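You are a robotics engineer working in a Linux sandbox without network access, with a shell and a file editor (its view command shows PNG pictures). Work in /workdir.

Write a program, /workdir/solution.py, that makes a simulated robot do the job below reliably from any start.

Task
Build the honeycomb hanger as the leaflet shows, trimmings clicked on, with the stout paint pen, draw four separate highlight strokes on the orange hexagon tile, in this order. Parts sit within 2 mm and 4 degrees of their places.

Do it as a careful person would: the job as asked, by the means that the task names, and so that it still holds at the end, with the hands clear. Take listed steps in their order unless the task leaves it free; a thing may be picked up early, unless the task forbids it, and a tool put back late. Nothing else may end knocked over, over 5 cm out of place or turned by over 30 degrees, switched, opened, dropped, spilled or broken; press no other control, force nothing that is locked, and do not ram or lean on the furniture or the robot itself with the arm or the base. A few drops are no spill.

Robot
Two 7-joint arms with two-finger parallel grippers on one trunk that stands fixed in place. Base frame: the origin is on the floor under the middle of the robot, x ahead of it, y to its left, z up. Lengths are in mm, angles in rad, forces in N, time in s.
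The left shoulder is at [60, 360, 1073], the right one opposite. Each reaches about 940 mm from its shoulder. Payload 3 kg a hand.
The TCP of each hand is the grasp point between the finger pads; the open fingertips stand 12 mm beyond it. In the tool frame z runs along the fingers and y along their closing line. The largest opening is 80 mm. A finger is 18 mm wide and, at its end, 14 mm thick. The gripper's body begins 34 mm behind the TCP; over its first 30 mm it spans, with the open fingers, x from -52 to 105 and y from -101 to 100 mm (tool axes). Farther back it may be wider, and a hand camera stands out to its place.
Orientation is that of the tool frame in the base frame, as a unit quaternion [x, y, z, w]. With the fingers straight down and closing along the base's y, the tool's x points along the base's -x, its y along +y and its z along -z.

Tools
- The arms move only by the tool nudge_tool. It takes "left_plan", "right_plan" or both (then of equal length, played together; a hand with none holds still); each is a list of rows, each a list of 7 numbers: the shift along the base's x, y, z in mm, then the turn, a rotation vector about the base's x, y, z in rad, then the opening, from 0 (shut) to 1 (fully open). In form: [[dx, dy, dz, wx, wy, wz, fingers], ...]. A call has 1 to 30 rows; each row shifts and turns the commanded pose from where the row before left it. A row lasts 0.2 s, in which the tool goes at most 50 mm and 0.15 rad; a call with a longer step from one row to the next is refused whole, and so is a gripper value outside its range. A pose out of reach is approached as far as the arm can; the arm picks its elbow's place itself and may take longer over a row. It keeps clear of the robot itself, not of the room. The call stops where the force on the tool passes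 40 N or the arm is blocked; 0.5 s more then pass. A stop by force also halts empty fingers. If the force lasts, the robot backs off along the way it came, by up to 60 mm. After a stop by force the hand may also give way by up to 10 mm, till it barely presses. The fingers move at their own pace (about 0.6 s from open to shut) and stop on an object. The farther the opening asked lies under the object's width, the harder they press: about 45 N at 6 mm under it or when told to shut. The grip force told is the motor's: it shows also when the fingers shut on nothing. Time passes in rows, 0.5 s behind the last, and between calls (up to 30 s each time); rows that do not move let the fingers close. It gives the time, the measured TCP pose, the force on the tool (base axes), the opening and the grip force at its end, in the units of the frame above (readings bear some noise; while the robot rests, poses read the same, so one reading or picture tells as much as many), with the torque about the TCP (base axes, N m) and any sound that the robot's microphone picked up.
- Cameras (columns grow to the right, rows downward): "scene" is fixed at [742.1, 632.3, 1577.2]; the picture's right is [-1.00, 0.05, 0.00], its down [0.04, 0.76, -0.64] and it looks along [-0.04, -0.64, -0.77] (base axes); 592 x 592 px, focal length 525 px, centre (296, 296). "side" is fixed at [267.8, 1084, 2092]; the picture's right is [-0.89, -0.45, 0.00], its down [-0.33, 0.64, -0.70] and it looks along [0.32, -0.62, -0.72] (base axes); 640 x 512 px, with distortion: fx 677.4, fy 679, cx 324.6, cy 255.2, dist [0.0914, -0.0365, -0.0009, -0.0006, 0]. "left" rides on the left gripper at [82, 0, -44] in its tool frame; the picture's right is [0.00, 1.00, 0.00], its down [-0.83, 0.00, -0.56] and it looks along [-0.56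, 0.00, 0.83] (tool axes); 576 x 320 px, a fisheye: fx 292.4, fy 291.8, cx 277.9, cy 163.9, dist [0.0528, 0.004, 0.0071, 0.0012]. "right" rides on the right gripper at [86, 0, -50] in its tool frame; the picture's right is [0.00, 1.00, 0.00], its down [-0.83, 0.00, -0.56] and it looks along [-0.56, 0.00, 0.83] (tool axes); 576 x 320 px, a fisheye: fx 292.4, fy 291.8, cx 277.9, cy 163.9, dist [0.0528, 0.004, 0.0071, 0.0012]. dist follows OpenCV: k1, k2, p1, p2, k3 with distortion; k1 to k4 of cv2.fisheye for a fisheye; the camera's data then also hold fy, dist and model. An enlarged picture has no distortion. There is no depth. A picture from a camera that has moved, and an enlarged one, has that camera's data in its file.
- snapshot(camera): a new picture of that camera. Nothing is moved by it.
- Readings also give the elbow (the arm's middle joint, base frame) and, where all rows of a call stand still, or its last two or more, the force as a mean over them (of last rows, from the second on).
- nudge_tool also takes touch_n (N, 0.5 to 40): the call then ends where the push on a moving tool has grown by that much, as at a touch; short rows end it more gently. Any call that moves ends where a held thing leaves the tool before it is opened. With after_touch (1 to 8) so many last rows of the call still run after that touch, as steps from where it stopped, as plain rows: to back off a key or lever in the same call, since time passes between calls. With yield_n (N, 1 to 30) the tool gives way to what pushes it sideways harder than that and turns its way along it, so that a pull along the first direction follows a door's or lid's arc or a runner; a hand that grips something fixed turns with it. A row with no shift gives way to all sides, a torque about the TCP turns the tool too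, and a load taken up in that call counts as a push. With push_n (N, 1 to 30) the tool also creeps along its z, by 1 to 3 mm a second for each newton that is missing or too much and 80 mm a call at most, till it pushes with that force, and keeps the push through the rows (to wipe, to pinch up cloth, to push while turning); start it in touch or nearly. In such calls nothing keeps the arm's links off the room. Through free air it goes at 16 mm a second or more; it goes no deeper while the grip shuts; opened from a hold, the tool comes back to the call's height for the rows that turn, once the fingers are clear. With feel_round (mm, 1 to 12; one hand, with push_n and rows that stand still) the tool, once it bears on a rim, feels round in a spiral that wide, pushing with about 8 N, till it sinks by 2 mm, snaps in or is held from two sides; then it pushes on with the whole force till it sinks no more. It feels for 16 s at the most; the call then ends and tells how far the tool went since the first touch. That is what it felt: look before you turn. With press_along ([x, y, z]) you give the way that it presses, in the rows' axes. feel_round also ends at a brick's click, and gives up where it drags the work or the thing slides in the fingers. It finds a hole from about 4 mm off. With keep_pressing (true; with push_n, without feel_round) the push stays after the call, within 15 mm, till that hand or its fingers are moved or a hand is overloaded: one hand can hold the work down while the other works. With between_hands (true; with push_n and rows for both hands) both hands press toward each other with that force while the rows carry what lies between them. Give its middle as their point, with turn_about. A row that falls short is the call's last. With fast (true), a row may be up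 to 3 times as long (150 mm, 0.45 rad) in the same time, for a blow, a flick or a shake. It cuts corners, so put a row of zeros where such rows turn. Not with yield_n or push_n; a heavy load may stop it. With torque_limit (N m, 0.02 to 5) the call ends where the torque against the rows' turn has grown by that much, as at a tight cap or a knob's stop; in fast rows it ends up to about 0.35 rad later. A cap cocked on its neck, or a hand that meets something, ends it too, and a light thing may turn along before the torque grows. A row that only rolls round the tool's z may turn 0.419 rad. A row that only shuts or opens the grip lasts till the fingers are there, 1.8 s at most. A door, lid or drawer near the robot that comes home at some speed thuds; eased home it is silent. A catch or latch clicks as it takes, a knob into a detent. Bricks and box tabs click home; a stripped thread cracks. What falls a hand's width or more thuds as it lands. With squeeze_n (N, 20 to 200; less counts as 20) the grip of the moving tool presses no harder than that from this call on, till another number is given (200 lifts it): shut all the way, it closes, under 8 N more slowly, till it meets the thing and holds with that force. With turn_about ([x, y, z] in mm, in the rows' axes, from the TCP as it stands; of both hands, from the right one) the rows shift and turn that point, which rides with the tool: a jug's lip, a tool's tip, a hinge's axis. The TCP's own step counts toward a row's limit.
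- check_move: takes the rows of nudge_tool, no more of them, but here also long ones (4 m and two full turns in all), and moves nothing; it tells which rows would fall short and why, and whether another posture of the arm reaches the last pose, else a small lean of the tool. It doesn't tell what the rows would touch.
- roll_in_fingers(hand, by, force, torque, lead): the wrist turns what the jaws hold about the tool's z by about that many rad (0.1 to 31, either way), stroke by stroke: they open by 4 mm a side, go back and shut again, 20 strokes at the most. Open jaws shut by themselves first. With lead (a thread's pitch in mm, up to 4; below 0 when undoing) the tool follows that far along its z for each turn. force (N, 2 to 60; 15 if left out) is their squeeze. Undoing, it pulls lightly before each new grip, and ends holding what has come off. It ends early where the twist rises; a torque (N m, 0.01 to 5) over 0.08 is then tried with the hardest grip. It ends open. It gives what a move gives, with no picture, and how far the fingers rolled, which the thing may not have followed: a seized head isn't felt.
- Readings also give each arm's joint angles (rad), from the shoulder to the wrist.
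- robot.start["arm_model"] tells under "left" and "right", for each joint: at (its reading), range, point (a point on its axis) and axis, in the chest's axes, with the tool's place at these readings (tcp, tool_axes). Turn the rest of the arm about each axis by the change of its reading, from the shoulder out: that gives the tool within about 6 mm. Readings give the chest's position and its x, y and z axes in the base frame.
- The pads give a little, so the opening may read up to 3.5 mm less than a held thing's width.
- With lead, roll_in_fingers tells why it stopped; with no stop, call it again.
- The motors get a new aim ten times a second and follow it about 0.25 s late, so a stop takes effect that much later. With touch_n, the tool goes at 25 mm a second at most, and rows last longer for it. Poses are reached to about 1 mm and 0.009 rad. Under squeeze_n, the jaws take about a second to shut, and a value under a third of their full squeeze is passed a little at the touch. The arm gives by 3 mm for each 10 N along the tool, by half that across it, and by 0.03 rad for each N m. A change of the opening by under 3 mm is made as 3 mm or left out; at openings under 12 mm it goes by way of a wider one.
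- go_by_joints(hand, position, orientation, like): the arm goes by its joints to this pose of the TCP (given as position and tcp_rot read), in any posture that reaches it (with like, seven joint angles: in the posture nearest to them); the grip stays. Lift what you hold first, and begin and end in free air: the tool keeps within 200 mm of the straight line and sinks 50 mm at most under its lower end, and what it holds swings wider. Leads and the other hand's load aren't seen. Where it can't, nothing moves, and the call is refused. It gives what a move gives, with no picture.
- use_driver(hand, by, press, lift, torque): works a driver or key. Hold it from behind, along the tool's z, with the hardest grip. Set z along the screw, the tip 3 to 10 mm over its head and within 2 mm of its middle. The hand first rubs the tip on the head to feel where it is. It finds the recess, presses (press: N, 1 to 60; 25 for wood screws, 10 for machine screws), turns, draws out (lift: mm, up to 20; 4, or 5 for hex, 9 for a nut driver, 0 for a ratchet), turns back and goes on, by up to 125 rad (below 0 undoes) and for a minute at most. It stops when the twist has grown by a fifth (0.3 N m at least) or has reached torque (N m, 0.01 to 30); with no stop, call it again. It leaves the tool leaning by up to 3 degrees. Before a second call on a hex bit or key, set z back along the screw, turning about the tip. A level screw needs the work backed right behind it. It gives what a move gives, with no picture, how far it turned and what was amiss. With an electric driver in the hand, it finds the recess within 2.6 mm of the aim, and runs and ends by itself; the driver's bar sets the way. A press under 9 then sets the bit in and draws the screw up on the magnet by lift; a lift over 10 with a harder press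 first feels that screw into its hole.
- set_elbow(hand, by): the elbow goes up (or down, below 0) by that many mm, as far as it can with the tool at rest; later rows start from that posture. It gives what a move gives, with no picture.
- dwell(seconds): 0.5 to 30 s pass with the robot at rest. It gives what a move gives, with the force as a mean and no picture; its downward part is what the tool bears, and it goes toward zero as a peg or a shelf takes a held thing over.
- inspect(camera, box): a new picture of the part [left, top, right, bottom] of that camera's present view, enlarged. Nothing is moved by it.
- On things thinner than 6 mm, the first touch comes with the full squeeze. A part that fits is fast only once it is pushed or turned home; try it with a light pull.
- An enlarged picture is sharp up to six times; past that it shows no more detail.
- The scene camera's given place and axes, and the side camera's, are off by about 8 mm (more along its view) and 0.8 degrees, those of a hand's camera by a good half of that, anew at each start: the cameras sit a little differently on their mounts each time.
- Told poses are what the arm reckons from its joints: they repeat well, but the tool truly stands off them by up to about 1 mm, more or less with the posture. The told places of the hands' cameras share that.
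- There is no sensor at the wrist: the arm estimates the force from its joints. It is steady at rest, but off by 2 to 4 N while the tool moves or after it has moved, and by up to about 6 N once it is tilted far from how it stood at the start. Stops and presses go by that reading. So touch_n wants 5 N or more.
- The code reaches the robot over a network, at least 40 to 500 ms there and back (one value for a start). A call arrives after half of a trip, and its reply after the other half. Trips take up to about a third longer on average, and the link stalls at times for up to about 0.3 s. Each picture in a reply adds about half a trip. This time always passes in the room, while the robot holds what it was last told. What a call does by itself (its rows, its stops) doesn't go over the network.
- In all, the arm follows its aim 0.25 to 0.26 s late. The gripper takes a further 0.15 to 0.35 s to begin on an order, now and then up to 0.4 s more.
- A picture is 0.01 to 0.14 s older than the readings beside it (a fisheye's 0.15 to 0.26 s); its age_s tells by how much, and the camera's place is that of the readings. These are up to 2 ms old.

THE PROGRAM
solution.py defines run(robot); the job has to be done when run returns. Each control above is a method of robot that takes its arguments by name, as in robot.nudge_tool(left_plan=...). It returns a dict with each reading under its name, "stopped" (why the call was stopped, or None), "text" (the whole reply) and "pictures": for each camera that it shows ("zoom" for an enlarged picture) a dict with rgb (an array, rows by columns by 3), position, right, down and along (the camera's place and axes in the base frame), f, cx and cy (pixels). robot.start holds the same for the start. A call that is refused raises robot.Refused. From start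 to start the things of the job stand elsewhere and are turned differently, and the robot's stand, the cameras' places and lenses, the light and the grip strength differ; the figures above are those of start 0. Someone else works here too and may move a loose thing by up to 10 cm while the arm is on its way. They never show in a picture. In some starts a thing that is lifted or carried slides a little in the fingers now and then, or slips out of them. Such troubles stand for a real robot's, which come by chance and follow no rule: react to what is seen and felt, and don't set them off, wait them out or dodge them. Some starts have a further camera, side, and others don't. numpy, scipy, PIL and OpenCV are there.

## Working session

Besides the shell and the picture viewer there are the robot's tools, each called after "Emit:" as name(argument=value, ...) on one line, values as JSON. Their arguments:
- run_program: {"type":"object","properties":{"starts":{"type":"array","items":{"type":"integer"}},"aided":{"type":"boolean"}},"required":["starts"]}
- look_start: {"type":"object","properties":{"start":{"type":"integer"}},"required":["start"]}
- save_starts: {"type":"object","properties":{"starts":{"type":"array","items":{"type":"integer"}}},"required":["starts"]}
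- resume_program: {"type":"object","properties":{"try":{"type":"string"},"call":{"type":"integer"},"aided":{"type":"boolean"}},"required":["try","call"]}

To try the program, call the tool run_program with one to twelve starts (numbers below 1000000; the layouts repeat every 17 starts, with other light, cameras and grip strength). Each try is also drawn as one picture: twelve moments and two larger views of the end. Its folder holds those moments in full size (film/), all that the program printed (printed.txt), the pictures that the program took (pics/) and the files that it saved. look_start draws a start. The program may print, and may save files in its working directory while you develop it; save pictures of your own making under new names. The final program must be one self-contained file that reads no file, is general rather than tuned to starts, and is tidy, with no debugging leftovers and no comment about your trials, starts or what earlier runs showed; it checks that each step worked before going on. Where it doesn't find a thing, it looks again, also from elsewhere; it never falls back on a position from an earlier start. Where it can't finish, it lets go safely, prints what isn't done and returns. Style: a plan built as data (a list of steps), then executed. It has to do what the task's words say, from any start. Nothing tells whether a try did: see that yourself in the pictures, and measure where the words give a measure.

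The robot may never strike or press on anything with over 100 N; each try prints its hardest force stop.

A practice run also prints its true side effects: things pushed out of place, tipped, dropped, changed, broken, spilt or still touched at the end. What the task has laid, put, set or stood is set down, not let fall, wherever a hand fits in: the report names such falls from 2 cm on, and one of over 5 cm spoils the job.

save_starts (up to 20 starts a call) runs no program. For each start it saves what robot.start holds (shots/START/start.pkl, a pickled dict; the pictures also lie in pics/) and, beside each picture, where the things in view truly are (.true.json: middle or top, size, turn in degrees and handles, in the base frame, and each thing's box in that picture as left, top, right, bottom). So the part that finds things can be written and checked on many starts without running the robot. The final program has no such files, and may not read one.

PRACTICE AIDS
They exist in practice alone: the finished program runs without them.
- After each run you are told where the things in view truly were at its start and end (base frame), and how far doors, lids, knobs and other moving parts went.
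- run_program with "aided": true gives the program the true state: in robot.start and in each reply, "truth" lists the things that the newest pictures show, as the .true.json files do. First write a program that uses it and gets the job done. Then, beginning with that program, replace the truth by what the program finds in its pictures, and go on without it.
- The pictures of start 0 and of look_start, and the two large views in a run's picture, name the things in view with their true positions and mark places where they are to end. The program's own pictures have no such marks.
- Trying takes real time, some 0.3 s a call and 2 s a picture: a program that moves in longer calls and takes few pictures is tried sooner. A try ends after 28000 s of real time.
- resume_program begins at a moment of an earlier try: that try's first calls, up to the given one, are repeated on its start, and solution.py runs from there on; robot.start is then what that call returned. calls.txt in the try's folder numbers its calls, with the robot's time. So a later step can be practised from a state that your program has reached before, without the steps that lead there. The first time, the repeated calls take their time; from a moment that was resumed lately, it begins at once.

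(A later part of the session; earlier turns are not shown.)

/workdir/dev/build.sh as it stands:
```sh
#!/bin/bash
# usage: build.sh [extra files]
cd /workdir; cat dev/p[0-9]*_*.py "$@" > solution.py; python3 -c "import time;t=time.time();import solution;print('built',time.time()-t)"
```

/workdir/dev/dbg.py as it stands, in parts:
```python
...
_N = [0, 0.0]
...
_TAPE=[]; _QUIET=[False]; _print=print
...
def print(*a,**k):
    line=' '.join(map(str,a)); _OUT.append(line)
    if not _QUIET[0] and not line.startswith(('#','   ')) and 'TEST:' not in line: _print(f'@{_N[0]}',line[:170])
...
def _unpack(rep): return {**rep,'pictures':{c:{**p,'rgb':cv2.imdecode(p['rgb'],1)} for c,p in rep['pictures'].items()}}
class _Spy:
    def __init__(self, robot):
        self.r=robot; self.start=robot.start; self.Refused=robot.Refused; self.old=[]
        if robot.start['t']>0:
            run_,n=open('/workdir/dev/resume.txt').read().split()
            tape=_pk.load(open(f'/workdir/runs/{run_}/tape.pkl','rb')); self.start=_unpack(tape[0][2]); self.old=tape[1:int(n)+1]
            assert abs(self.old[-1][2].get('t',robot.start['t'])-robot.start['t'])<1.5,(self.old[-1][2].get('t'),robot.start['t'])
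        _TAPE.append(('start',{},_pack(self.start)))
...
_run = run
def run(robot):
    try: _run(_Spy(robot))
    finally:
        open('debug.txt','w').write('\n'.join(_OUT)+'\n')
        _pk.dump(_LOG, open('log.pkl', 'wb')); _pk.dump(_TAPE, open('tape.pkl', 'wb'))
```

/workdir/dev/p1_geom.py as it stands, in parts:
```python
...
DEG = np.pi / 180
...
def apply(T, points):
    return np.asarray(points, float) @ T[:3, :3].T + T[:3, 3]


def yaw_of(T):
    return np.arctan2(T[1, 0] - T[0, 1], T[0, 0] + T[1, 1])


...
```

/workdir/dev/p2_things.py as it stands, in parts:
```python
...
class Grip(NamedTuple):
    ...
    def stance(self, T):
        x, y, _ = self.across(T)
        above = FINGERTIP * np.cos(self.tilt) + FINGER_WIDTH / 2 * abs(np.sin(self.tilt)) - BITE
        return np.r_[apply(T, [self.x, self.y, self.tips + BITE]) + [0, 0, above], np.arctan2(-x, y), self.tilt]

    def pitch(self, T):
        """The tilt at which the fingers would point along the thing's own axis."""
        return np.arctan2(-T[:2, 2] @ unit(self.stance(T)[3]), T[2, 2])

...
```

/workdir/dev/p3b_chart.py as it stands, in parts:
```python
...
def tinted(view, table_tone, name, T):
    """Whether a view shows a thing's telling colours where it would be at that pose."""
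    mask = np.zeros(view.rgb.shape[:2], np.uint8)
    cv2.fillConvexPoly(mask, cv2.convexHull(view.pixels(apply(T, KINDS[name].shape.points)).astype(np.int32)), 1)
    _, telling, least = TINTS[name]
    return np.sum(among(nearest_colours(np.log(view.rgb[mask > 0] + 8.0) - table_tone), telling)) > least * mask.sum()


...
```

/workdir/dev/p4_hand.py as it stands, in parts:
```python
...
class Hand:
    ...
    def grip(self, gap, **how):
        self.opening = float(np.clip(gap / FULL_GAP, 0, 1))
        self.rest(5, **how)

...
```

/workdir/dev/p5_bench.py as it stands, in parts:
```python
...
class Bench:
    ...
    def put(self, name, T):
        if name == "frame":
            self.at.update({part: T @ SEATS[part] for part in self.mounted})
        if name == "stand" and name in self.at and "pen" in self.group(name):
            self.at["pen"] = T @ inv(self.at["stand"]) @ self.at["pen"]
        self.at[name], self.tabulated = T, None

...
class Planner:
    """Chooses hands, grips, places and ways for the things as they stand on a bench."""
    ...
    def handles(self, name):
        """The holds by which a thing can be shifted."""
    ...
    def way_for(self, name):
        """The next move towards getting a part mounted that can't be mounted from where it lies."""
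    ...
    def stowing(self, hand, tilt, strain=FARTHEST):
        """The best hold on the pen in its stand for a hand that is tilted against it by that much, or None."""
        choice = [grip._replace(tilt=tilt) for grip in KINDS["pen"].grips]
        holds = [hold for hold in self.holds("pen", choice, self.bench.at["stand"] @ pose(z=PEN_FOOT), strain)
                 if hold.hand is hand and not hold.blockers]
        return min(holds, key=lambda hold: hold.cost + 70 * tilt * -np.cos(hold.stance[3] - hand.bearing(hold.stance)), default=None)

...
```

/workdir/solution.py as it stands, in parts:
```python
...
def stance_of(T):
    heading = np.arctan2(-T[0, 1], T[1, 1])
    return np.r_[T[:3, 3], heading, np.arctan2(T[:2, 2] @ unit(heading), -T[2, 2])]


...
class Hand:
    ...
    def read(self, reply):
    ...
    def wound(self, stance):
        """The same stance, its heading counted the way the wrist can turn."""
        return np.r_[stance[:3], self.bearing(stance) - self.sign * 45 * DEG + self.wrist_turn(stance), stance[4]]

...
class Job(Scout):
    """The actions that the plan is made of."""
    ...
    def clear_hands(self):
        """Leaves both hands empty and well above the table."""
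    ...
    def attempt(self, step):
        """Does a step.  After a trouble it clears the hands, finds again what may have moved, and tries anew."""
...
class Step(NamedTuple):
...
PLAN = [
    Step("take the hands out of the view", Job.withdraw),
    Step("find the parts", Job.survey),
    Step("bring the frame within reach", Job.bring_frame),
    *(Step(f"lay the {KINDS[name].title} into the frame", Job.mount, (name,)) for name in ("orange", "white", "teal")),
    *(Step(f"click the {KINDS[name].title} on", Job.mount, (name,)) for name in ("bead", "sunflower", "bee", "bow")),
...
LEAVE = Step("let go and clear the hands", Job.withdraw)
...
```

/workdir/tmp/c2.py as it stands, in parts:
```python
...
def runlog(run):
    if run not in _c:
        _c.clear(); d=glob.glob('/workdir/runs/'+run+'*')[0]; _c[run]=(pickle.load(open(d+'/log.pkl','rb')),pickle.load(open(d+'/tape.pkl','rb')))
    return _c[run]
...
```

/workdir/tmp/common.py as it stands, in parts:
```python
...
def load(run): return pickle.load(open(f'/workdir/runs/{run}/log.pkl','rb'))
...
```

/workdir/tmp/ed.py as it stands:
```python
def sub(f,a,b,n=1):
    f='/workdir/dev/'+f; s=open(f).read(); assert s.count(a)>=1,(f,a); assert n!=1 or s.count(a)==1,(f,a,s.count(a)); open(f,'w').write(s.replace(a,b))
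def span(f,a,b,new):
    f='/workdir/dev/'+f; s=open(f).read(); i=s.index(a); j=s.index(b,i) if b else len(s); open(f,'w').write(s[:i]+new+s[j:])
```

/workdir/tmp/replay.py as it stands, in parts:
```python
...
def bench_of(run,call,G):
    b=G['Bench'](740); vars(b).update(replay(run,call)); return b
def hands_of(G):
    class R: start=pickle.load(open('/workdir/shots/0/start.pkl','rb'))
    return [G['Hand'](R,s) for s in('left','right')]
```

```bash
cd /workdir && python3 - <<'EOF'
s=open('dev/dbg.py').read()
s=s.replace('''        if robot.start['t']>0:
            run_,n=open('/workdir/dev/resume.txt').read().split()
''','''        if robot.start['t']>0 and len(open('/workdir/dev/resume.txt').read().split())==2:
            run_,n=open('/workdir/dev/resume.txt').read().split()
''')
s=s.replace('''def run(robot):
    try: _run(_Spy(robot))
''','''def _transplant(spy):
    """Replays an earlier try with its own code, then goes on with this code after a trouble."""
    run_,n,_=open('/workdir/dev/resume.txt').read().split(); n=int(n); d=f'/workdir/runs/{run_}'
    G={'print':lambda *a:None}; exec(compile(open(d+'/solution.py').read().split('import pickle as _pk')[0],'old','exec'),G)
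    tape=_pk.load(open(d+'/tape.pkl','rb'))
    class Stop(BaseException): pass
    class R:
        start=_unpack(tape[0][2]); Refused=KeyError; k=0
        def __getattr__(s,name):
            def fn(**k):
                if s.k>=n: raise Stop
                s.k+=1; assert tape[s.k][0]==name,(s.k,name); return _unpack(tape[s.k][2])
            return fn
    old=G['Job'](R()); lost=set()
    srch=old.search
    def search(names,*a,**k):
        at={m:old.bench.at[m] for m in names if m in old.bench.at}
        try: return srch(names,*a,**k)
        except Stop: old.bench.at.update(at); old.lost|=set(names); raise
    old.search=search
    try:
        for i,step in enumerate(G['PLAN']): old.attempt(step)
    except Stop: pass
    spy.start=R.start; job=Job(spy); _N[0]=n; _TAPE[:]=tape[:n+1]
    for k,v in vars(old).items():
        if k not in ('robot','hands','bench','planner','search'): setattr(job,k,v)
    vars(job.bench).update(vars(old.bench)); job.bench.tabulated=None; m=dict(zip(old.hands,job.hands))
    for a,b in m.items(): vars(b).update({k:v for k,v in vars(a).items() if k!='robot'}); b.read(spy.r.start) if b.side+'_position' in spy.r.start else 0; b.aim=b.tool; b.stance=b.wound(stance_of(b.tool))
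    job.placed={k:(m[h],s) for k,(h,s) in job.placed.items()}
    if hasattr(old,'table_tones'): job.table_tones={m[h]:t for h,t in old.table_tones.items()}
    if job.load: job.load.__class__=Load; job.load.hand=m[job.load.hand]
    def again(job): job.clear_hands(); job.search(job.lost); job.lost=set()
    left=list(itertools.dropwhile(job.attempt,[Step('again',again)]+PLAN[i:])); job.attempt(LEAVE); print('left',[s.text for s in left])
def run(robot):
    try: (_transplant if robot.start['t']>0 and len(open('/workdir/dev/resume.txt').read().split())==3 else _run)(_Spy(robot))
''')
open('dev/dbg.py','w').write(s)
EOF
grep -n "^#29[0-4]" runs/028_start22/debug.txt | cut -c1-150; grep -n "^#2[12][0-9]" runs/028_start17/debug.txt | cut -c1-130 | sed -n 8,14p; grep  "^#3[78][0-9]" runs/028_start26/debug.txt | cut -c1-130 | sed -n 6,14p
echo "" > dev/drops.txt; echo "028_start22 292 old" > dev/resume.txt; dev/build.sh dev/dbg.py
```

```text
302:#290 t568 settle_grip<gone<clear_hands l 3r  -> [679.4  48.2 796.8] [-117.3    0.3] gap 0.0 29 F [ 1.3 -2.1  1.4]  
304:#291 t571 clear_hands<attempt<run l 8r  -> [679.8  48.1 915.7] [-117.2    0.1] gap 0.0 29 F [-0.2 -1.6 -0.4]  
305:#292 t575 travel<overlook<search l 18r  -> [ 620.4  149.2 1090. ] [-0.3 -0.1] gap 79.8 0 F [ 0.2 -2.4  0.6]  
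306:#294 L105 FALLEN pick_out_fallen<search<attempt l bee at [704. -71. 741.] False true ([636.0, 81.0, 749.0], -133.0, 90, [737.0, 760.0]) 20.2s
224:#217 t342 settle_grip<gone<clear_hands r 3r  -> [645.6 -66.2 798.1] [72.4  0.2] gap 0.0 34 F [-1.2 -0.5 -1.4]  stops so far: 1
225:#218 t343 settle_grip<gone<clear_hands r 3r  -> [645.6 -66.2 798.1] [72.4  0.2] gap 0.0 34 F [-1.2 -0.4 -1.3]  stops so far: 1
227:#219 t345 clear_hands<attempt<run r 8r  -> [645.8 -66.6 914.4] [72.4  0.1] gap 0.0 34 F [-1.  -1.5 -1. ]  stops so far: 1, the
228:#220 t348 travel<overlook<search r 12r  -> [ 620.4 -149.7 1089.4] [ 0.3 -0.3] gap 79.7 0 F [-0.8  0.2 -1. ]  stops so far: 1, 
229:#222 L81 FALLEN pick_out_fallen<search<attempt r sunflower at [ 715. -108.  740.] mid [ 708.8 -109.2  747.5] yaw12 lean177 tru
231:#223 t358 travel<take<shift r 20r  -> [ 708.1 -109.4  827.5] [103.8  20.1] gap 49.7 0 F [ 0.2 -0.5 -0.8]  stops so far: 1, the
232:#224 L82 sight<take<shift r sunflower q0.76 n267 [ 704.8 -110.9  758.2] yaw-165.1 lean179.5 d5.1 err(fwd,left,up) [ 0.09  0.17
#375 t782 fetch_pen<draw<attempt r 6r  -> [ 627.9 -147.5  904.2] [67.8 -0.4] gap 15.0 37 F [ 0.5  0.5 -0.6]  
#376 t784 carry<fetch_pen<draw r 6r  -> [631.8 -58.8 890.5] [36.6 -0.4] gap 29.0 0 F [ 1.8 -0.5  1.6] TEST: the held thing left th
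#377 t786 settle_grip<gone<clear_hands r 3r  -> [631.7 -59.  890.7] [36.8 -0.3] gap 0.0 29 F [ 1.9 -0.4  1.1]  
#378 t788 settle_grip<gone<clear_hands r 3r  -> [631.7 -59.  890.7] [36.8 -0.3] gap 0.0 29 F [ 1.9 -0.2  0.8]  
#379 t789 clear_hands<attempt<run r 2r  -> [631.3 -58.8 914.8] [36.8 -0.3] gap 0.0 29 F [ 1.6 -1.3  0.8]  
#380 t792 travel<overlook<search r 8r  -> [ 619.2 -150.4 1090.5] [-0.   0.3] gap 79.8 0 F [ 1.3 -0.2  0.5]  
#382 L133 FALLEN pick_out_fallen<search<attempt r pen at [ 581. -100.  740.] mid [559.8 -89.4 747.9] yaw66 lean90 true ([559.0, -8
#383 t826 park<withdraw<attempt r 10r  -> [ 450.1 -400.2 1049.4] [ 0.2 -0.2] gap 79.8 0 F [0.6 0.4 1.1]  
built 0.48021817207336426
```

Emit:
resume_program(try="028_start22", call=292, aided=true)

```text
start 22: the program ran to its end; ended at 1024 s after 184 calls; force stops 0; side effects: none; picture: runs/029_start22/film.png
truly, at the start (base frame, mm): honeycomb frame middle [821.0, -96.0, 753.0], turned -94.0 degrees; teal hexagon tile middle [703.0, -341.0, 747.0], turned -89.0 degrees; orange hexagon tile middle [774.0, 300.0, 747.0], turned 7.0 degrees; white hexagon tile middle [789.0, 80.0, 747.0], turned -27.0 degrees; red bead middle [858.0, 156.0, 747.0], turned -45.0 degrees; small sunflower middle [642.0, -170.0, 747.0], turned -40.0 degrees; gingham bow middle [650.0, -82.0, 748.0], turned 139.0 degrees; resin bee middle [631.0, 45.0, 747.0], turned -144.0 degrees; stout paint pen middle [866.0, -355.0, 811.0], turned -128.0 degrees; pen stand middle [865.0, -355.0, 763.0], turned -128.0 degrees
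truly, at the end (base frame, mm): honeycomb frame middle [715.0, -24.0, 753.0], turned -105.0 degrees; teal hexagon tile middle [711.0, 38.0, 753.0], turned -105.0 degrees; orange hexagon tile middle [663.0, -11.0, 753.0], turned -105.0 degrees; white hexagon tile middle [681.0, -76.0, 753.0], turned 15.0 degrees; red bead middle [685.0, -16.0, 767.0], turned -51.0 degrees; small sunflower middle [681.0, -76.0, 768.0], turned -34.0 degrees; gingham bow middle [728.0, -27.0, 768.0], turned -106.0 degrees; resin bee middle [711.0, 38.0, 768.0], turned -105.0 degrees; stout paint pen middle [866.0, -355.0, 812.0], turned -123.0 degrees
@339 click the bee on: the bee does not sit right on its peg
@476 left []
```

```bash
cd /workdir && sed -n '1,/^#372 /p' runs/029_start22/debug.txt | cut -c1-210 | grep -v "approach<\|settle_grip"
```

```text
#293 t607 travel<overlook<search l 4r  -> [ 619.8  150.1 1091.3] [ 0.1 -0.1] gap 79.8 0 F [-0.1 -2.1  0.9]  
#295 L1 FALLEN pick_out_stray<search<again l bee at [642.  79. 741.] False true ([636.0, 81.0, 749.0], -133.0, 90, [737.0, 760.0]) 17.3s
#296 L2 FALLEN pick_out_stray<search<again l bee at [652. 464. 741.] False true ([636.0, 81.0, 749.0], -133.0, 90, [737.0, 760.0]) 21.1s
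#297 L3 FALLEN pick_out_stray<search<again l bee at [728.  67. 741.] False true ([636.0, 81.0, 749.0], -133.0, 90, [737.0, 760.0]) 17.6s
#298 t667 park<travel<overlook l 10r  -> [ 450.1  399.9 1050.2] [0.1 0. ] gap 79.8 0 F [ 0.3 -2.   2.2]  
#299 t670 travel<overlook<search r 10r  -> [ 620.4 -150.3 1090.5] [-0.5 -0.1] gap 80.0 0 F [ 1.6 -1.5  0.1]  
#301 L5 FALLEN pick_out_stray<search<again r bee at [641.  85. 741.] mid [637.1  82.3 749.6] yaw-141 lean91 true ([636.0, 81.0, 749.0], -133.0, 90, [737.0, 760.0]) 27.0s
   MOVE bee left heading-43 Grip(heading=1.8849555921538759, width=32, tips=2.5, x=0.0, y=0.0, tilt=0.3490658503988659, rough=True) lift32 -> [610.  100.  740.7]
#302 t702 park<travel<take r 10r  -> [ 450.2 -400.5 1050.2] [0.3 0.1] gap 80.0 0 F [ 1.7 -0.4  0.1]  
#303 t705 travel<take<shift l 14r  -> [636.9  81.4 823. ] [-42.6  19.8] gap 44.8 0 F [-1.6 -1.5  1. ]  
#304 L6 sight<take<shift l bee q0.95 n347 [641.6  76.2 749. ] yaw-140.5 lean90.2 d1.5 err(fwd,left,up) [ 7.39  0.31 12.01] -7.5 0.3s
#305 t707 take<shift<_logged_shift l 1r  -> [636.2  82.6 790.1] [-42.6  20.2] gap 44.8 0 F [-1.5 -2.2  2.1]  
#306 t709 take<shift<_logged_shift l 9r {'touch_n': 10} -> [636.   82.  758.7] [-42.6  20.2] gap 44.8 0 F [ 0.2 -2.3  2.5]  
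#307 L7 sight<take<shift l bee q0.93 n352 [641.5  76.  749.2] yaw-140.6 lean90.6 d0.8 err(fwd,left,up) [ 7.44  0.11 12.24] -7.6 0.2s
#308 t712 grip<take<shift l 5r  -> [636.   81.9 758.8] [-42.6  20.2] gap 30.5 39 F [ 0.1 -2.3  2.6]  
#309 t715 shift<_logged_shift<make_way l 12r  -> [610.4 100.  792.3] [-33.3 -43.8] gap 30.5 39 F [ 0.2 -0.9 -1.5]  
#310 t718 shift<_logged_shift<make_way l 13r {'touch_n': 8} -> [610.7 100.  756.1] [-33.2 -44.1] gap 30.5 39 F [-0.8 -0.1  4.3]  
#311 t721 grip<let_go<shift l 5r  -> [610.7 100.  756.2] [-33.2 -43.9] gap 45.5 0 F [ 0.2 -0.5 -0.9]  
#312 t723 let_go<shift<_logged_shift l 6r  -> [610.4  99.5 818.7] [-33.2 -43.9] gap 45.5 0 F [ 0.4 -2.8 -0.2]  
#313 L8 FALLEN find_again<shift<_logged_shift l bee at [603. 104. 752.] mid [606.8 105.5 748.2] yaw-130 lean0 true ([606.0, 106.0, 747.0], -130.0, 0, [740.0, 755.0]) 0.5s
#314 t725 travel<take<fetch l 3r  -> [610.7  99.7 915.7] [-33.2 -43.8] gap 45.5 0 F [ 0.9 -2.  -2.2]  
#315 t730 travel<take<fetch l 20r  -> [606.9 106.2 820.2] [-130.2   -0.3] gap 30.5 0 F [-0.6 -1.3  1.3]  
#316 L9 sight<take<fetch l bee q0.96 n333 [606.8 106.2 741.2] yaw-130.0 lean0.4 d0.9 err(fwd,left,up) [-0.69  0.5   1.23] 0.0 0.3s
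#317 t732 take<fetch<place l 1r  -> [607.2 105.  785.1] [-129.7    0.2] gap 30.5 0 F [-0.7 -2.2  0.6]  
#318 t734 take<fetch<place l 9r {'touch_n': 10} -> [607.5 106.  755.1] [-129.7    0.2] gap 30.5 0 F [ 0.5 -1.   1.8]  
#319 L10 sight<take<fetch l bee q0.98 n299 [607.2 106.3 740.9] yaw-129.6 lean0.8 d0.8 err(fwd,left,up) [-1.04  0.71  0.9 ] 0.4 0.2s
#320 t737 grip<take<fetch l 5r  -> [607.5 106.1 755.1] [-129.7    0.2] gap 17.2 39 F [ 0.5 -1.   1.9]  
#321 L11 measure_load<take_up<fetch l bee q0.98 n177 [607.4 106.3 741. ] yaw-131.1 lean0.3 d0.5 err(fwd,left,up) [-1.1   0.89  0.99] -0.1 0.1s
#322 t740 carry<place<mount l 13r  -> [712.7  37.5 791.5] [-105.8    0.1] gap 17.2 38 F [-0.5 -0.6  1. ]  
#323 L12 measure_load<line_up<thread l bee q0.98 n181 [712.5  37.7 777.5] yaw-107.3 lean0.1 d0.1 err(fwd,left,up) [-0.77  0.29  1.47] -0.3 0.1s
#324 L13 sight<sight_frame<line_up l frame q0.96 n281 [696.1 -18.6 740.6] yaw-105.9 lean0.3 d0.7 err(fwd,left,up) [-0.26  0.56  0.59] 0.1 0.1s
   approach miss [-0.25 -0.62 -0.32] [-0.31 -0.34] held [ 0.12 -0.23 14.03]
#328 t748 lower<thread<place l 14r {'touch_n': 8} -> [712.3  37.7 776.6] [-104.3    0. ] gap 17.2 39 F [-0.9 -2.   2.4] TOUCH 
#329 t752 lower<place<mount l 26r {'touch_n': 15} -> [712.8  37.7 776.6] [-104.3    0. ] gap 17.2 39 F [-0.9 -1.2  2.3] TOUCH 
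#330 t754 grip<let_go<place l 5r  -> [712.2  38.4 775.8] [-104.3    0. ] gap 30.2 0 F [-0.7 -1.7  1.1]  
#331 t756 let_go<place<mount l 6r  -> [712.3  37.3 841.1] [-104.4    0.1] gap 30.2 0 F [ 0.1 -1.9  0.3]  
#332 L14 sight<sight_frame<seated l frame q0.98 n293 [696.1 -19.6 740.4] yaw-106.2 lean0.2 d1.0 err(fwd,left,up) [0.7  0.81 0.44] -0.2 0.1s
#333 L15 seated<mount<attempt l bee q0.98 n332 [712.7  37.2 762.6] yaw-102.9 lean0.2 d0.7 err(fwd,left,up) [-0.39  0.65  1.59] 0.1 0.1s
#334 L16 sight<sight_frame<seated l frame q0.95 n385 [696.1 -19.6 740.6] yaw-106.2 lean0.3 d0.2 err(fwd,left,up) [0.7  0.87 0.6 ] -0.2 0.1s
#335 L17 seated<mount<attempt l bee q0.98 n333 [712.7  37.3 762.5] yaw-102.8 lean0.3 d0.5 err(fwd,left,up) [-0.42  0.62  1.47] 0.2 0.2s
#336 t763 park<travel<hover l 19r  -> [ 449.7  401.  1049.9] [-0.  -0.3] gap 30.2 0 F [ 0.8 -2.1  0.6]  
#337 t767 travel<hover<seated r 17r  -> [711.3  38.3 842. ] [74.6 -0. ] gap 40.0 0 F [ 1.6 -1.4 -0.5]  
#338 L18 sight<sight_frame<seated r frame q1.00 n236 [695.7 -19.5 740.5] yaw-106.3 lean0.2 d0.4 err(fwd,left,up) [-0.73 -0.46  0.48] -0.3 0.1s
#339 L19 seated<mount<attempt r bee q0.97 n343 [712.3  36.5 762.5] yaw-103.0 lean0.4 d0.7 err(fwd,left,up) [-0.4  -0.47  1.48] 0.0 0.2s
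click the bee on: the bee does not sit right on its peg
#340 t770 clear_hands<attempt<_transplant r 5r  -> [711.1  38.2 915.9] [74.6 -0. ] gap 40.0 0 F [ 1.5 -1.6  0.5]  
#341 t774 park<travel<overlook r 16r  -> [ 449.2 -400.6 1050. ] [0.1 0.2] gap 40.0 0 F [ 2.1 -0.4 -0.1]  
#342 t777 travel<overlook<search l 10r  -> [ 619.1  151.2 1089.7] [0.1 0.1] gap 80.0 0 F [-1.  -2.4  1.3]  
#344 L21 FALLEN pick_out_stray<search<attempt l bee at [728.  31. 740.] mid [712.8  37.7 770.5] yaw-103 lean0 true ([712.0, 37.0, 769.0], -103.0, 0, [761.0, 776.0]) 0.6s
   MOVE bee left heading-103 Grip(heading=0.0, width=17, tips=2.5, x=0.0, y=0.0, tilt=0.3490658503988659, rough=False) lift32 -> [760.   100.   740.48]
#345 t784 travel<take<shift l 19r  -> [713.6  37.9 844.8] [-102.8   19.6] gap 29.5 0 F [-0.2 -3.2  1.6]  
#346 L22 sight<take<shift l bee q0.96 n322 [712.5  37.7 762.5] yaw-102.9 lean0.1 d0.6 err(fwd,left,up) [-0.76  0.34  1.53] 0.1 0.2s
#347 t785 take<shift<_logged_shift l 1r  -> [712.9  38.3 810.1] [-102.8   20.3] gap 29.5 0 F [-0.3 -3.   0.2]  
#348 t788 take<shift<_logged_shift l 9r {'touch_n': 10} -> [712.7  37.5 778.9] [-102.8   20.3] gap 29.5 0 F [-0.6 -2.6  2.4]  
#349 L23 sight<take<shift l bee q0.96 n303 [712.7  38.3 762. ] yaw-102.9 lean0.3 d0.9 err(fwd,left,up) [-1.43  0.44  0.97] 0.1 0.1s
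#350 t791 grip<take<shift l 5r  -> [712.7  37.5 779. ] [-102.8   20.3] gap 17.5 39 F [-0.6 -2.6  2.4]  
#351 t793 shift<_logged_shift<make_way l 9r  -> [759.6  99.8 811.1] [-102.8   20.3] gap 17.5 39 F [-1.3 -3.9 -0.1]  
#352 t798 shift<_logged_shift<make_way l 20r {'touch_n': 8} -> [760.5 100.1 757.7] [-102.8   20.3] gap 17.5 39 F [ 0.1 -2.8  2.7] TOUCH 
#353 t800 grip<let_go<shift l 5r  -> [760.5 100.  757.7] [-102.8   20.3] gap 30.5 0 F [ 0.1 -2.9  2.8]  
#354 t802 let_go<shift<_logged_shift l 6r  -> [759.6 100.6 822.7] [-102.8   20.3] gap 30.5 0 F [-0.7 -2.2  1.3]  
#355 L24 FALLEN find_again<shift<_logged_shift l bee at [761. 101. 748.] mid [760.1  99.5 748. ] yaw-103 lean0 true ([760.0, 100.0, 747.0], -103.0, 0, [740.0, 755.0]) 0.4s
#356 t805 travel<take<fetch l 3r  -> [760.  100.4 916.1] [-102.8   20.2] gap 30.5 0 F [ 0.7 -3.3  1.8]  
#357 t807 travel<take<fetch l 8r  -> [760.3  98.9 819.3] [-102.9    0. ] gap 30.5 0 F [ 0.1 -1.8  1.2]  
#358 L25 sight<take<fetch l bee q0.96 n334 [760.5  99.9 740.8] yaw-102.8 lean0.1 d0.6 err(fwd,left,up) [-0.01  0.47  0.8 ] 0.2 0.3s
#359 t809 take<fetch<place l 1r  -> [760.   99.7 785.7] [-103.    0.] gap 30.5 0 F [-0.2 -2.8 -0.2]  
#360 t811 take<fetch<place l 9r {'touch_n': 10} -> [760.2  99.9 755.5] [-102.9    0. ] gap 30.5 0 F [ 0.7 -2.7  1.9]  
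#361 L26 sight<take<fetch l bee q0.97 n299 [760.6 100.3 740.7] yaw-102.5 lean0.5 d0.7 err(fwd,left,up) [-0.45  0.52  0.67] 0.5 0.2s
#362 t814 grip<take<fetch l 5r  -> [760.4  99.9 755.3] [-102.9    0. ] gap 17.5 39 F [ 0.5 -2.7  1.8]  
#363 L27 measure_load<take_up<fetch l bee q0.98 n195 [760.4 100.2 741.4] yaw-102.5 lean0.5 d1.0 err(fwd,left,up) [-1.24  0.16  0.43] 0.5 0.1s
#364 t817 carry<place<mount l 9r  -> [711.9  37.1 792.8] [-106.4    0.1] gap 17.2 39 F [-0.2 -2.6  1.3]  
#365 L28 measure_load<line_up<thread l bee q0.95 n186 [712.   37.4 779. ] yaw-105.9 lean0.8 d0.1 err(fwd,left,up) [-0.38 -0.08  0.97] 0.1 0.1s
#366 L29 sight<sight_frame<line_up l frame q0.98 n286 [696.  -19.2 740.9] yaw-106.2 lean0.2 d0.5 err(fwd,left,up) [-0.58  0.37  0.86] -0.2 0.1s
   approach miss [ 0.01 -0.3  -0.59] [-0.19  0.12] held [ 0.33  0.02 13.83]
#370 t825 lower<thread<place l 14r {'touch_n': 8} -> [713.1  36.6 776.4] [-106.9    0.1] gap 17.2 39 F [-0.6 -3.1  2.1] TOUCH 
#371 t829 lower<place<mount l 26r {'touch_n': 15} -> [713.   36.9 776.3] [-106.9    0.1] gap 17.2 38 F [ 0.  -3.   3.7] TOUCH 
#372 t831 grip<let_go<place l 5r  -> [712.4  37.2 775.5] [-106.4    0. ] gap 30.2 0 F [ 0.2 -3.5  1.9]  
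```

View /workdir/runs/029_start22/film.png

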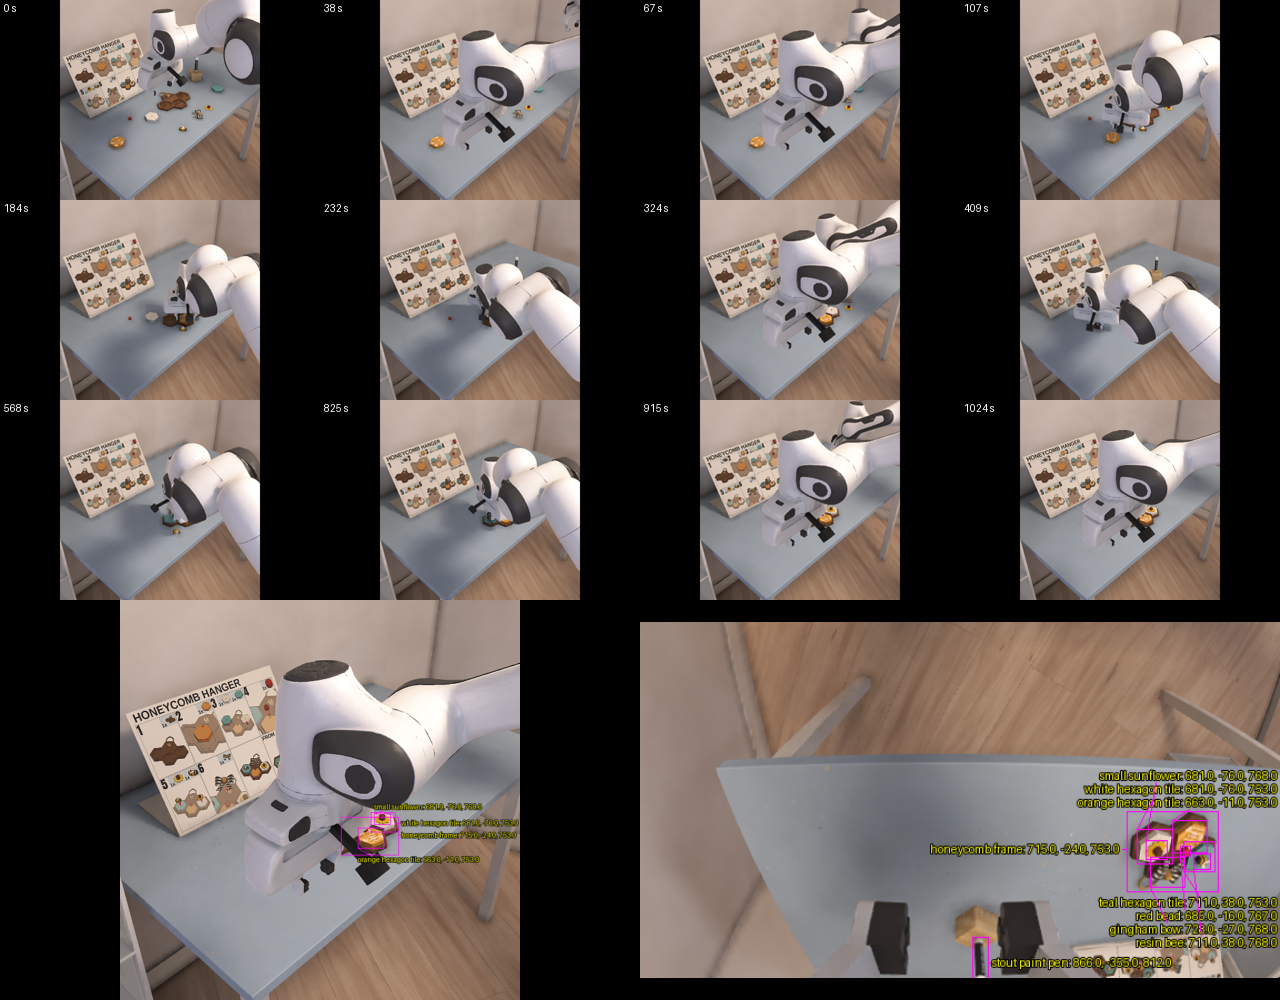

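```bash
cd /workdir && echo "028_start17 220 old" > dev/resume.txt
```

```text
(no output)
```

Emit:
resume_program(try="028_start17", call=220, aided=true)

```text
start 17: the program ran to its end; ended at 903 s after 292 calls; force stops 1, the hardest at 40 N; side effects: none; picture: runs/030_start17/film.png
truly, at the start (base frame, mm): honeycomb frame middle [775.0, 27.0, 753.0], turned -138.0 degrees; teal hexagon tile middle [808.0, -454.0, 747.0], turned 72.0 degrees; orange hexagon tile middle [672.0, 268.0, 747.0], turned -52.0 degrees; white hexagon tile middle [856.0, 298.0, 747.0], turned -22.0 degrees; red bead middle [839.0, 191.0, 747.0], turned 76.0 degrees; small sunflower middle [808.0, -161.0, 747.0], turned -70.0 degrees; gingham bow middle [929.0, -320.0, 748.0], turned 37.0 degrees; resin bee middle [736.0, 346.0, 747.0], turned 31.0 degrees; stout paint pen middle [820.0, -326.0, 811.0], turned -100.0 degrees; pen stand middle [819.0, -327.0, 763.0], turned -100.0 degrees
truly, at the end (base frame, mm): honeycomb frame middle [696.0, -27.0, 753.0], turned -125.0 degrees; teal hexagon tile middle [715.0, 32.0, 753.0], turned 55.0 degrees; orange hexagon tile middle [653.0, 3.0, 753.0], turned -125.0 degrees; white hexagon tile middle [647.0, -64.0, 753.0], turned -5.0 degrees; red bead middle [671.0, -9.0, 767.0], turned 69.0 degrees; small sunflower middle [647.0, -64.0, 768.0], turned 18.0 degrees; gingham bow middle [707.0, -35.0, 768.0], turned -125.0 degrees; resin bee middle [715.0, 32.0, 768.0], turned -125.0 degrees; stout paint pen middle [812.0, -330.0, 812.0], turned -105.0 degrees
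@267 click the sunflower on: the fingers did not close on the sunflower
@390 click the bow on: the bow does not sit right on its peg
@512 left []
```

```bash
cd /workdir && grep "FALLEN\|MOVE\|^[a-z]" runs/030_start17/debug.txt | cut -c1-220 | head -40; echo "028_start26 380 old" > dev/resume.txt
```

```text
#223 L1 FALLEN pick_out_stray<search<again r sunflower at [ 713. -108.  740.] mid [ 707.3 -110.2  747.5] yaw84 lean177 true ([705.0, -111.0, 747.0], 158.0, 180, [740.0, 755.0]) 3.3s
   MOVE sunflower right heading104 Grip(heading=3.4557519189487724, width=37, tips=-3.0, x=0.0, y=0.0, tilt=0.3490658503988659, rough=True) lift32 -> [ 710.   -125.    739.71]
#234 L4 FALLEN find_again<shift<_logged_shift r sunflower at [ 709. -124.  747.] mid [ 709.6 -123.1  747.2] yaw60 lean180 true ([710.0, -123.0, 747.0], -24.0, 180, [740.0, 755.0]) 4.7s
   MOVE sunflower right heading-60 Grip(heading=5.026548245743669, width=37, tips=-3.0, x=0.0, y=0.0, tilt=-0.6457718232379019, rough=True) lift32 -> [ 710.   -150.    739.71]
#246 L7 FALLEN find_again<shift<_logged_shift r sunflower at [ 723. -152.  752.] mid [ 721.9 -149.6  749.6] yaw65 lean138 true ([722.0, -150.0, 749.0], 36.0, 138, [726.0, 772.0]) 4.5s
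   MOVE sunflower right heading-39 Grip(heading=5.026548245743669, width=37, tips=-3.0, x=0.0, y=0.0, tilt=-0.3839724354387525, rough=True) lift32 -> [ 710.   -150.    739.71]
#258 L10 FALLEN find_again<shift<_logged_shift r sunflower at [ 722. -150.  759.] mid [ 754.  -158.8  749.5] yaw-128 lean138 true ([753.0, -159.0, 749.0], 47.0, 137, [731.0, 767.0]) 3.5s
   MOVE sunflower right heading147 Grip(heading=4.39822971502571, width=15, tips=4.8, x=0.0, y=0.0, tilt=-0.767944870877505, rough=False) lift32 -> [ 760.   -150.    739.71]
click the sunflower on: the fingers did not close on the sunflower
   MOVE sunflower right heading123 Grip(heading=5.026548245743669, width=37, tips=-3.0, x=0.0, y=0.0, tilt=-0.767944870877505, rough=True) lift32 -> [ 760.   -150.    739.71]
   MOVE sunflower right heading119 Grip(heading=5.026548245743669, width=37, tips=-3.0, x=0.0, y=0.0, tilt=-0.767944870877505, rough=True) lift32 -> [ 760.   -175.    739.71]
#282 L16 FALLEN find_again<shift<_logged_shift r sunflower at [ 749. -170.  761.] False true ([772.0, -184.0, 747.0], 32.0, 0, [740.0, 755.0]) 4.9s
#286 L18 FALLEN pick_out_stray<search<find_again r sunflower at [ 775. -182.  740.] mid [ 774.3 -182.6  747.2] yaw-4 lean0 true ([772.0, -184.0, 747.0], 32.0, 0, [740.0, 755.0]) 0.2s
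   MOVE stand right heading50 Grip(heading=1.0471975511965976, width=15.8, tips=101.0, x=0.0, y=0.0, tilt=0.2617993877991494, rough=False) lift0 -> [ 699.79 -455.98  740.51]
   MOVE bow right heading197 Grip(heading=2.792526803190927, width=34.0, tips=5.8, x=-19, y=0.0, tilt=-0.3839724354387525, rough=True) lift0 -> [ 810.   -300.    739.87]
click the bow on: the bow does not sit right on its peg
#395 L55 FALLEN pick_out_stray<search<attempt r bow at [726. -22. 740.] mid [717.7 -40.4 769.3] yaw-128 lean0 true ([707.0, -35.0, 769.0], -128.0, 0, [761.0, 777.0]) 1.1s
   MOVE bow right heading52 Grip(heading=3.141592653589793, width=16, tips=5.8, x=0.0, y=0.0, tilt=0.0, rough=False) lift32 -> [ 710.   -150.    739.79]
#406 L58 FALLEN find_again<shift<_logged_shift r bow at [ 711. -150.  748.] mid [ 711.1 -148.7  746.6] yaw-128 lean0 true ([701.0, -143.0, 748.0], -128.0, 0, [740.0, 756.0]) 32.5s
   MOVE stand right heading44 Grip(heading=0.6981317007977318, width=15.8, tips=101.0, x=0.0, y=0.0, tilt=0.0, rough=False) lift0 -> [ 823.   -324.76  740.51]
left []
```

Emit:
resume_program(try="028_start26", call=380, aided=true)

```text
start 26: the program ran to its end; ended at 1125 s after 36 calls; force stops 0; side effects: none; picture: runs/031_start26/film.png
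truly, at the start (base frame, mm): honeycomb frame middle [734.0, 28.0, 753.0], turned -59.0 degrees; teal hexagon tile middle [851.0, -398.0, 747.0], turned -86.0 degrees; orange hexagon tile middle [608.0, 239.0, 747.0], turned -172.0 degrees; white hexagon tile middle [758.0, 362.0, 747.0], turned 123.0 degrees; red bead middle [740.0, 205.0, 747.0], turned 23.0 degrees; small sunflower middle [617.0, -218.0, 747.0], turned 85.0 degrees; gingham bow middle [922.0, -239.0, 748.0], turned 45.0 degrees; resin bee middle [641.0, 337.0, 747.0], turned -179.0 degrees; stout paint pen middle [748.0, -247.0, 811.0], turned -97.0 degrees
truly, at the end (base frame, mm): honeycomb frame middle [685.0, -11.0, 753.0], turned -60.0 degrees; teal hexagon tile middle [638.0, 31.0, 753.0], turned 1.0 degrees; orange hexagon tile middle [639.0, -37.0, 753.0], turned -59.0 degrees; white hexagon tile middle [698.0, -71.0, 753.0], turned 120.0 degrees; red bead middle [658.0, -26.0, 767.0], turned 23.0 degrees; small sunflower middle [698.0, -71.0, 768.0], turned 85.0 degrees; gingham bow middle [696.0, -3.0, 768.0], turned -61.0 degrees; resin bee middle [639.0, 31.0, 768.0], turned -60.0 degrees; stout paint pen middle [559.0, -89.0, 748.0], turned -114.0 degrees; pen stand middle [628.0, -148.0, 763.0], turned -82.0 degrees
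@383 draw stroke 1: the fallen pen could not be picked up
@386 draw stroke 1: the fallen pen could not be picked up
@396 draw stroke 1: the fallen pen could not be picked up
@399 draw stroke 1: the fallen pen could not be picked up
@402 draw stroke 1: the fallen pen could not be picked up
@407 draw stroke 1: the fallen pen could not be picked up
@415 draw stroke 1: the fallen pen could not be picked up
@416 left ['draw stroke 1', 'draw stroke 2', 'draw stroke 3', 'draw stroke 4', 'put the pen back', 'put the pen stand back']
```

```bash
cd /workdir && grep "FALLEN\|MOVE\|^[a-z]" runs/031_start26/debug.txt | cut -c1-220 | head -40
```

```text
#383 L1 FALLEN pick_out_stray<search<again r pen at [590. -99. 740.] mid [559.7 -89.6 747.9] yaw66 lean90 true ([559.0, -89.0, 748.0], -114.0, 90, [738.0, 757.0]) 7.2s
draw stroke 1: the fallen pen could not be picked up
#386 L3 FALLEN pick_out_stray<search<attempt r pen at [ 588. -100.  740.] mid [560.4 -88.9 747.9] yaw66 lean90 true ([559.0, -89.0, 748.0], -114.0, 90, [738.0, 757.0]) 3.5s
draw stroke 1: the fallen pen could not be picked up
#390 L5 FALLEN pick_out_stray<search<attempt l pen at [ 634. -115.  740.] False true ([559.0, -89.0, 748.0], -114.0, 90, [738.0, 757.0]) 4.7s
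#391 L6 FALLEN pick_out_stray<search<attempt l pen at [658.  42. 740.] False true ([559.0, -89.0, 748.0], -114.0, 90, [738.0, 757.0]) 3.9s
#392 L7 FALLEN pick_out_stray<search<attempt l pen at [ 679. -131.  740.] False true ([559.0, -89.0, 748.0], -114.0, 90, [738.0, 757.0]) 4.5s
#396 L9 FALLEN pick_out_stray<search<attempt r pen at [ 594. -109.  740.] mid [559.1 -89.5 748.4] yaw67 lean90 true ([559.0, -89.0, 748.0], -114.0, 90, [738.0, 757.0]) 5.2s
draw stroke 1: the fallen pen could not be picked up
#399 L11 FALLEN pick_out_stray<search<attempt r pen at [ 595. -109.  740.] mid [559.6 -89.8 748.5] yaw66 lean90 true ([559.0, -89.0, 748.0], -114.0, 90, [738.0, 757.0]) 3.7s
draw stroke 1: the fallen pen could not be picked up
#402 L13 FALLEN pick_out_stray<search<attempt r pen at [ 585. -101.  740.] mid [560.1 -88.5 748.1] yaw66 lean90 true ([559.0, -89.0, 748.0], -114.0, 90, [738.0, 757.0]) 4.6s
draw stroke 1: the fallen pen could not be picked up
#405 L15 FALLEN pick_out_stray<search<attempt r pen at [ 643. -164.  740.] False true ([559.0, -89.0, 748.0], -114.0, 90, [738.0, 757.0]) 5.1s
#406 L16 FALLEN pick_out_stray<search<attempt r pen at [712. -90. 740.] False true ([559.0, -89.0, 748.0], -114.0, 90, [738.0, 757.0]) 5.6s
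#407 L17 FALLEN pick_out_stray<search<attempt r pen at [581. -98. 740.] mid [561.5 -90.8 749.2] yaw68 lean91 true ([559.0, -89.0, 748.0], -114.0, 90, [738.0, 757.0]) 3.7s
draw stroke 1: the fallen pen could not be picked up
#411 L19 FALLEN pick_out_stray<search<attempt l pen at [659.  37. 740.] False true ([559.0, -89.0, 748.0], -114.0, 90, [738.0, 757.0]) 5.6s
#412 L20 FALLEN pick_out_stray<search<attempt l pen at [721. -66. 740.] False true ([559.0, -89.0, 748.0], -114.0, 90, [738.0, 757.0]) 4.4s
#415 L22 FALLEN pick_out_stray<search<attempt l pen at [ 587. -106.  740.] mid [559.8 -88.3 748.3] yaw68 lean89 true ([559.0, -89.0, 748.0], -114.0, 90, [738.0, 757.0]) 5.2s
draw stroke 1: the fallen pen could not be picked up
left ['draw stroke 1', 'draw stroke 2', 'draw stroke 3', 'draw stroke 4', 'put the pen back', 'put the pen stand back']
```

```bash
cd /workdir/tmp && cat > d2.py <<'EOF'
from c2 import *
from replay import *
b=bench_of('028_start26',382,globals()); P=Planner(hands_of(globals()),b)
L,_=runlog('031_start26'); b.put('pen',[e for e in L if e['call']==383][0]['pose'])
print({k:(T[:3,3].round(),round(yaw_of(T)/DEG)) for k,T in b.at.items()}); print(apply(b.at['pen'],[[0,0,0],[0,0,125]]))
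H=P.handles('pen'); print(len(H))
for h in H[:40]: print(round(h.cost),h.hand.side,h.grip.tips,round(h.grip.tilt/DEG),round((h.grip.tilt-h.grip.pitch(b.at['pen']))/DEG),h.stance[:3],round(h.stance[3]/DEG),h.blockers, P.stowing(h.hand,h.grip.tilt-h.grip.pitch(b.at['pen'])) is not None)
print([ (h.hand.side,round(h.grip.tilt/DEG),h.grip.tips) for h in H if not h.blockers])
print(P.way_for('pen'))
EOF
python3 d2.py
```

```text
{'stand': (array([ 629., -147.,  740.]), 8), 'frame': (array([668., -19., 740.]), -60), 'orange': (array([639., -37., 746.]), -60), 'white': (array([698., -70., 746.]), -60), 'teal': (array([638.,  31., 746.]), -60), 'bead': (array([658., -25., 760.]), -60), 'sunflower': (array([698., -70., 760.]), -60), 'bee': (array([638.,  31., 760.]), -60), 'bow': (array([706.,   3., 760.]), -60), 'pen': (array([502., -65., 748.]), 66)}
[[ 502.46  -64.52  747.94]
 [ 616.97 -114.65  747.84]]
79
150 left 32 0 90 [536.36 -79.36 754.91] -24 set() False
155 right 32 0 90 [536.36 -79.36 754.91] -24 set() False
156 left 32 -12 78 [536.36 -79.36 756.52] -24 set() True
157 left 32 -22 68 [536.36 -79.36 757.41] -24 {'stand'} True
160 right 32 -30 60 [536.36 -79.36 757.8 ] -24 {'stand'} True
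161 right 32 -12 78 [536.36 -79.36 756.52] -24 set() True
162 right 32 -22 68 [536.36 -79.36 757.41] -24 {'stand'} True
180 left 32 -30 60 [536.36 -79.36 757.8 ] -24 {'stand'} True
187 right 32 -37 53 [536.36 -79.36 757.91] -24 {'stand'} True
193 left 47 0 90 [550.1  -85.37 754.9 ] -24 {'stand'} False
197 right 32 -44 46 [536.36 -79.36 757.79] -24 {'bead', 'orange', 'stand'} True
198 right 47 0 90 [550.1  -85.37 754.9 ] -24 {'stand'} False
201 left 47 -12 78 [550.1  -85.37 756.51] -24 {'stand'} True
204 left 47 -22 68 [550.1  -85.37 757.4 ] -24 {'stand'} True
204 right 47 -30 60 [550.1  -85.37 757.79] -24 {'stand'} True
206 right 47 -12 78 [550.1  -85.37 756.51] -24 {'stand'} True
207 right 47 -22 68 [550.1  -85.37 757.4 ] -24 {'stand'} True
225 right 47 -37 53 [550.1  -85.37 757.9 ] -24 {'stand'} True
228 right 77 -22 68 [577.58 -97.4  757.37] -24 {'stand'} True
231 right 47 -44 46 [550.1  -85.37 757.78] -24 {'bead', 'orange', 'stand'} True
238 left 62 0 90 [563.84 -91.39 754.89] -24 {'stand'} False
239 right 77 -30 60 [577.58 -97.4  757.77] -24 {'bead', 'stand'} True
241 right 62 -30 60 [563.84 -91.39 757.78] -24 {'bead', 'stand'} True
243 right 62 0 90 [563.84 -91.39 754.89] -24 {'stand'} False
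246 left 62 -12 78 [563.84 -91.39 756.5 ] -24 {'stand'} True
246 left 47 -30 60 [550.1  -85.37 757.79] -24 {'stand'} True
247 left 32 -37 53 [536.36 -79.36 757.91] -24 {'stand'} True
248 left 77 -12 78 [577.58 -97.4  756.48] -24 {'stand'} True
250 right 62 -44 46 [563.84 -91.39 757.77] -24 {'bead', 'orange', 'stand', 'frame'} True
250 right 62 -12 78 [563.84 -91.39 756.5 ] -24 {'stand'} True
251 right 62 -22 68 [563.84 -91.39 757.38] -24 {'stand'} True
251 right 92.0 20 -70 [ 591.32 -103.42  757.22] 156 {'stand'} True
252 right 92.0 12 -78 [ 591.32 -103.42  756.47] 156 {'stand'} True
252 right 77 -12 78 [577.58 -97.4  756.48] -24 {'stand'} True
252 right 62 -37 53 [563.84 -91.39 757.89] -24 {'bead', 'stand', 'frame'} True
254 right 92.0 -22 68 [ 591.32 -103.42  757.36] -24 {'stand'} True
256 right 77 20 -70 [577.58 -97.4  757.23] 156 {'stand'} True
259 left 92.0 0 90 [ 591.32 -103.42  754.86] -24 {'stand'} False
260 right 92.0 -12 78 [ 591.32 -103.42  756.47] -24 {'stand'} True
263 right 92.0 0 90 [ 591.32 -103.42  754.86] -24 {'stand'} False
[('left', 0, 32), ('right', 0, 32), ('left', -12, 32), ('right', -12, 32)]
None
```

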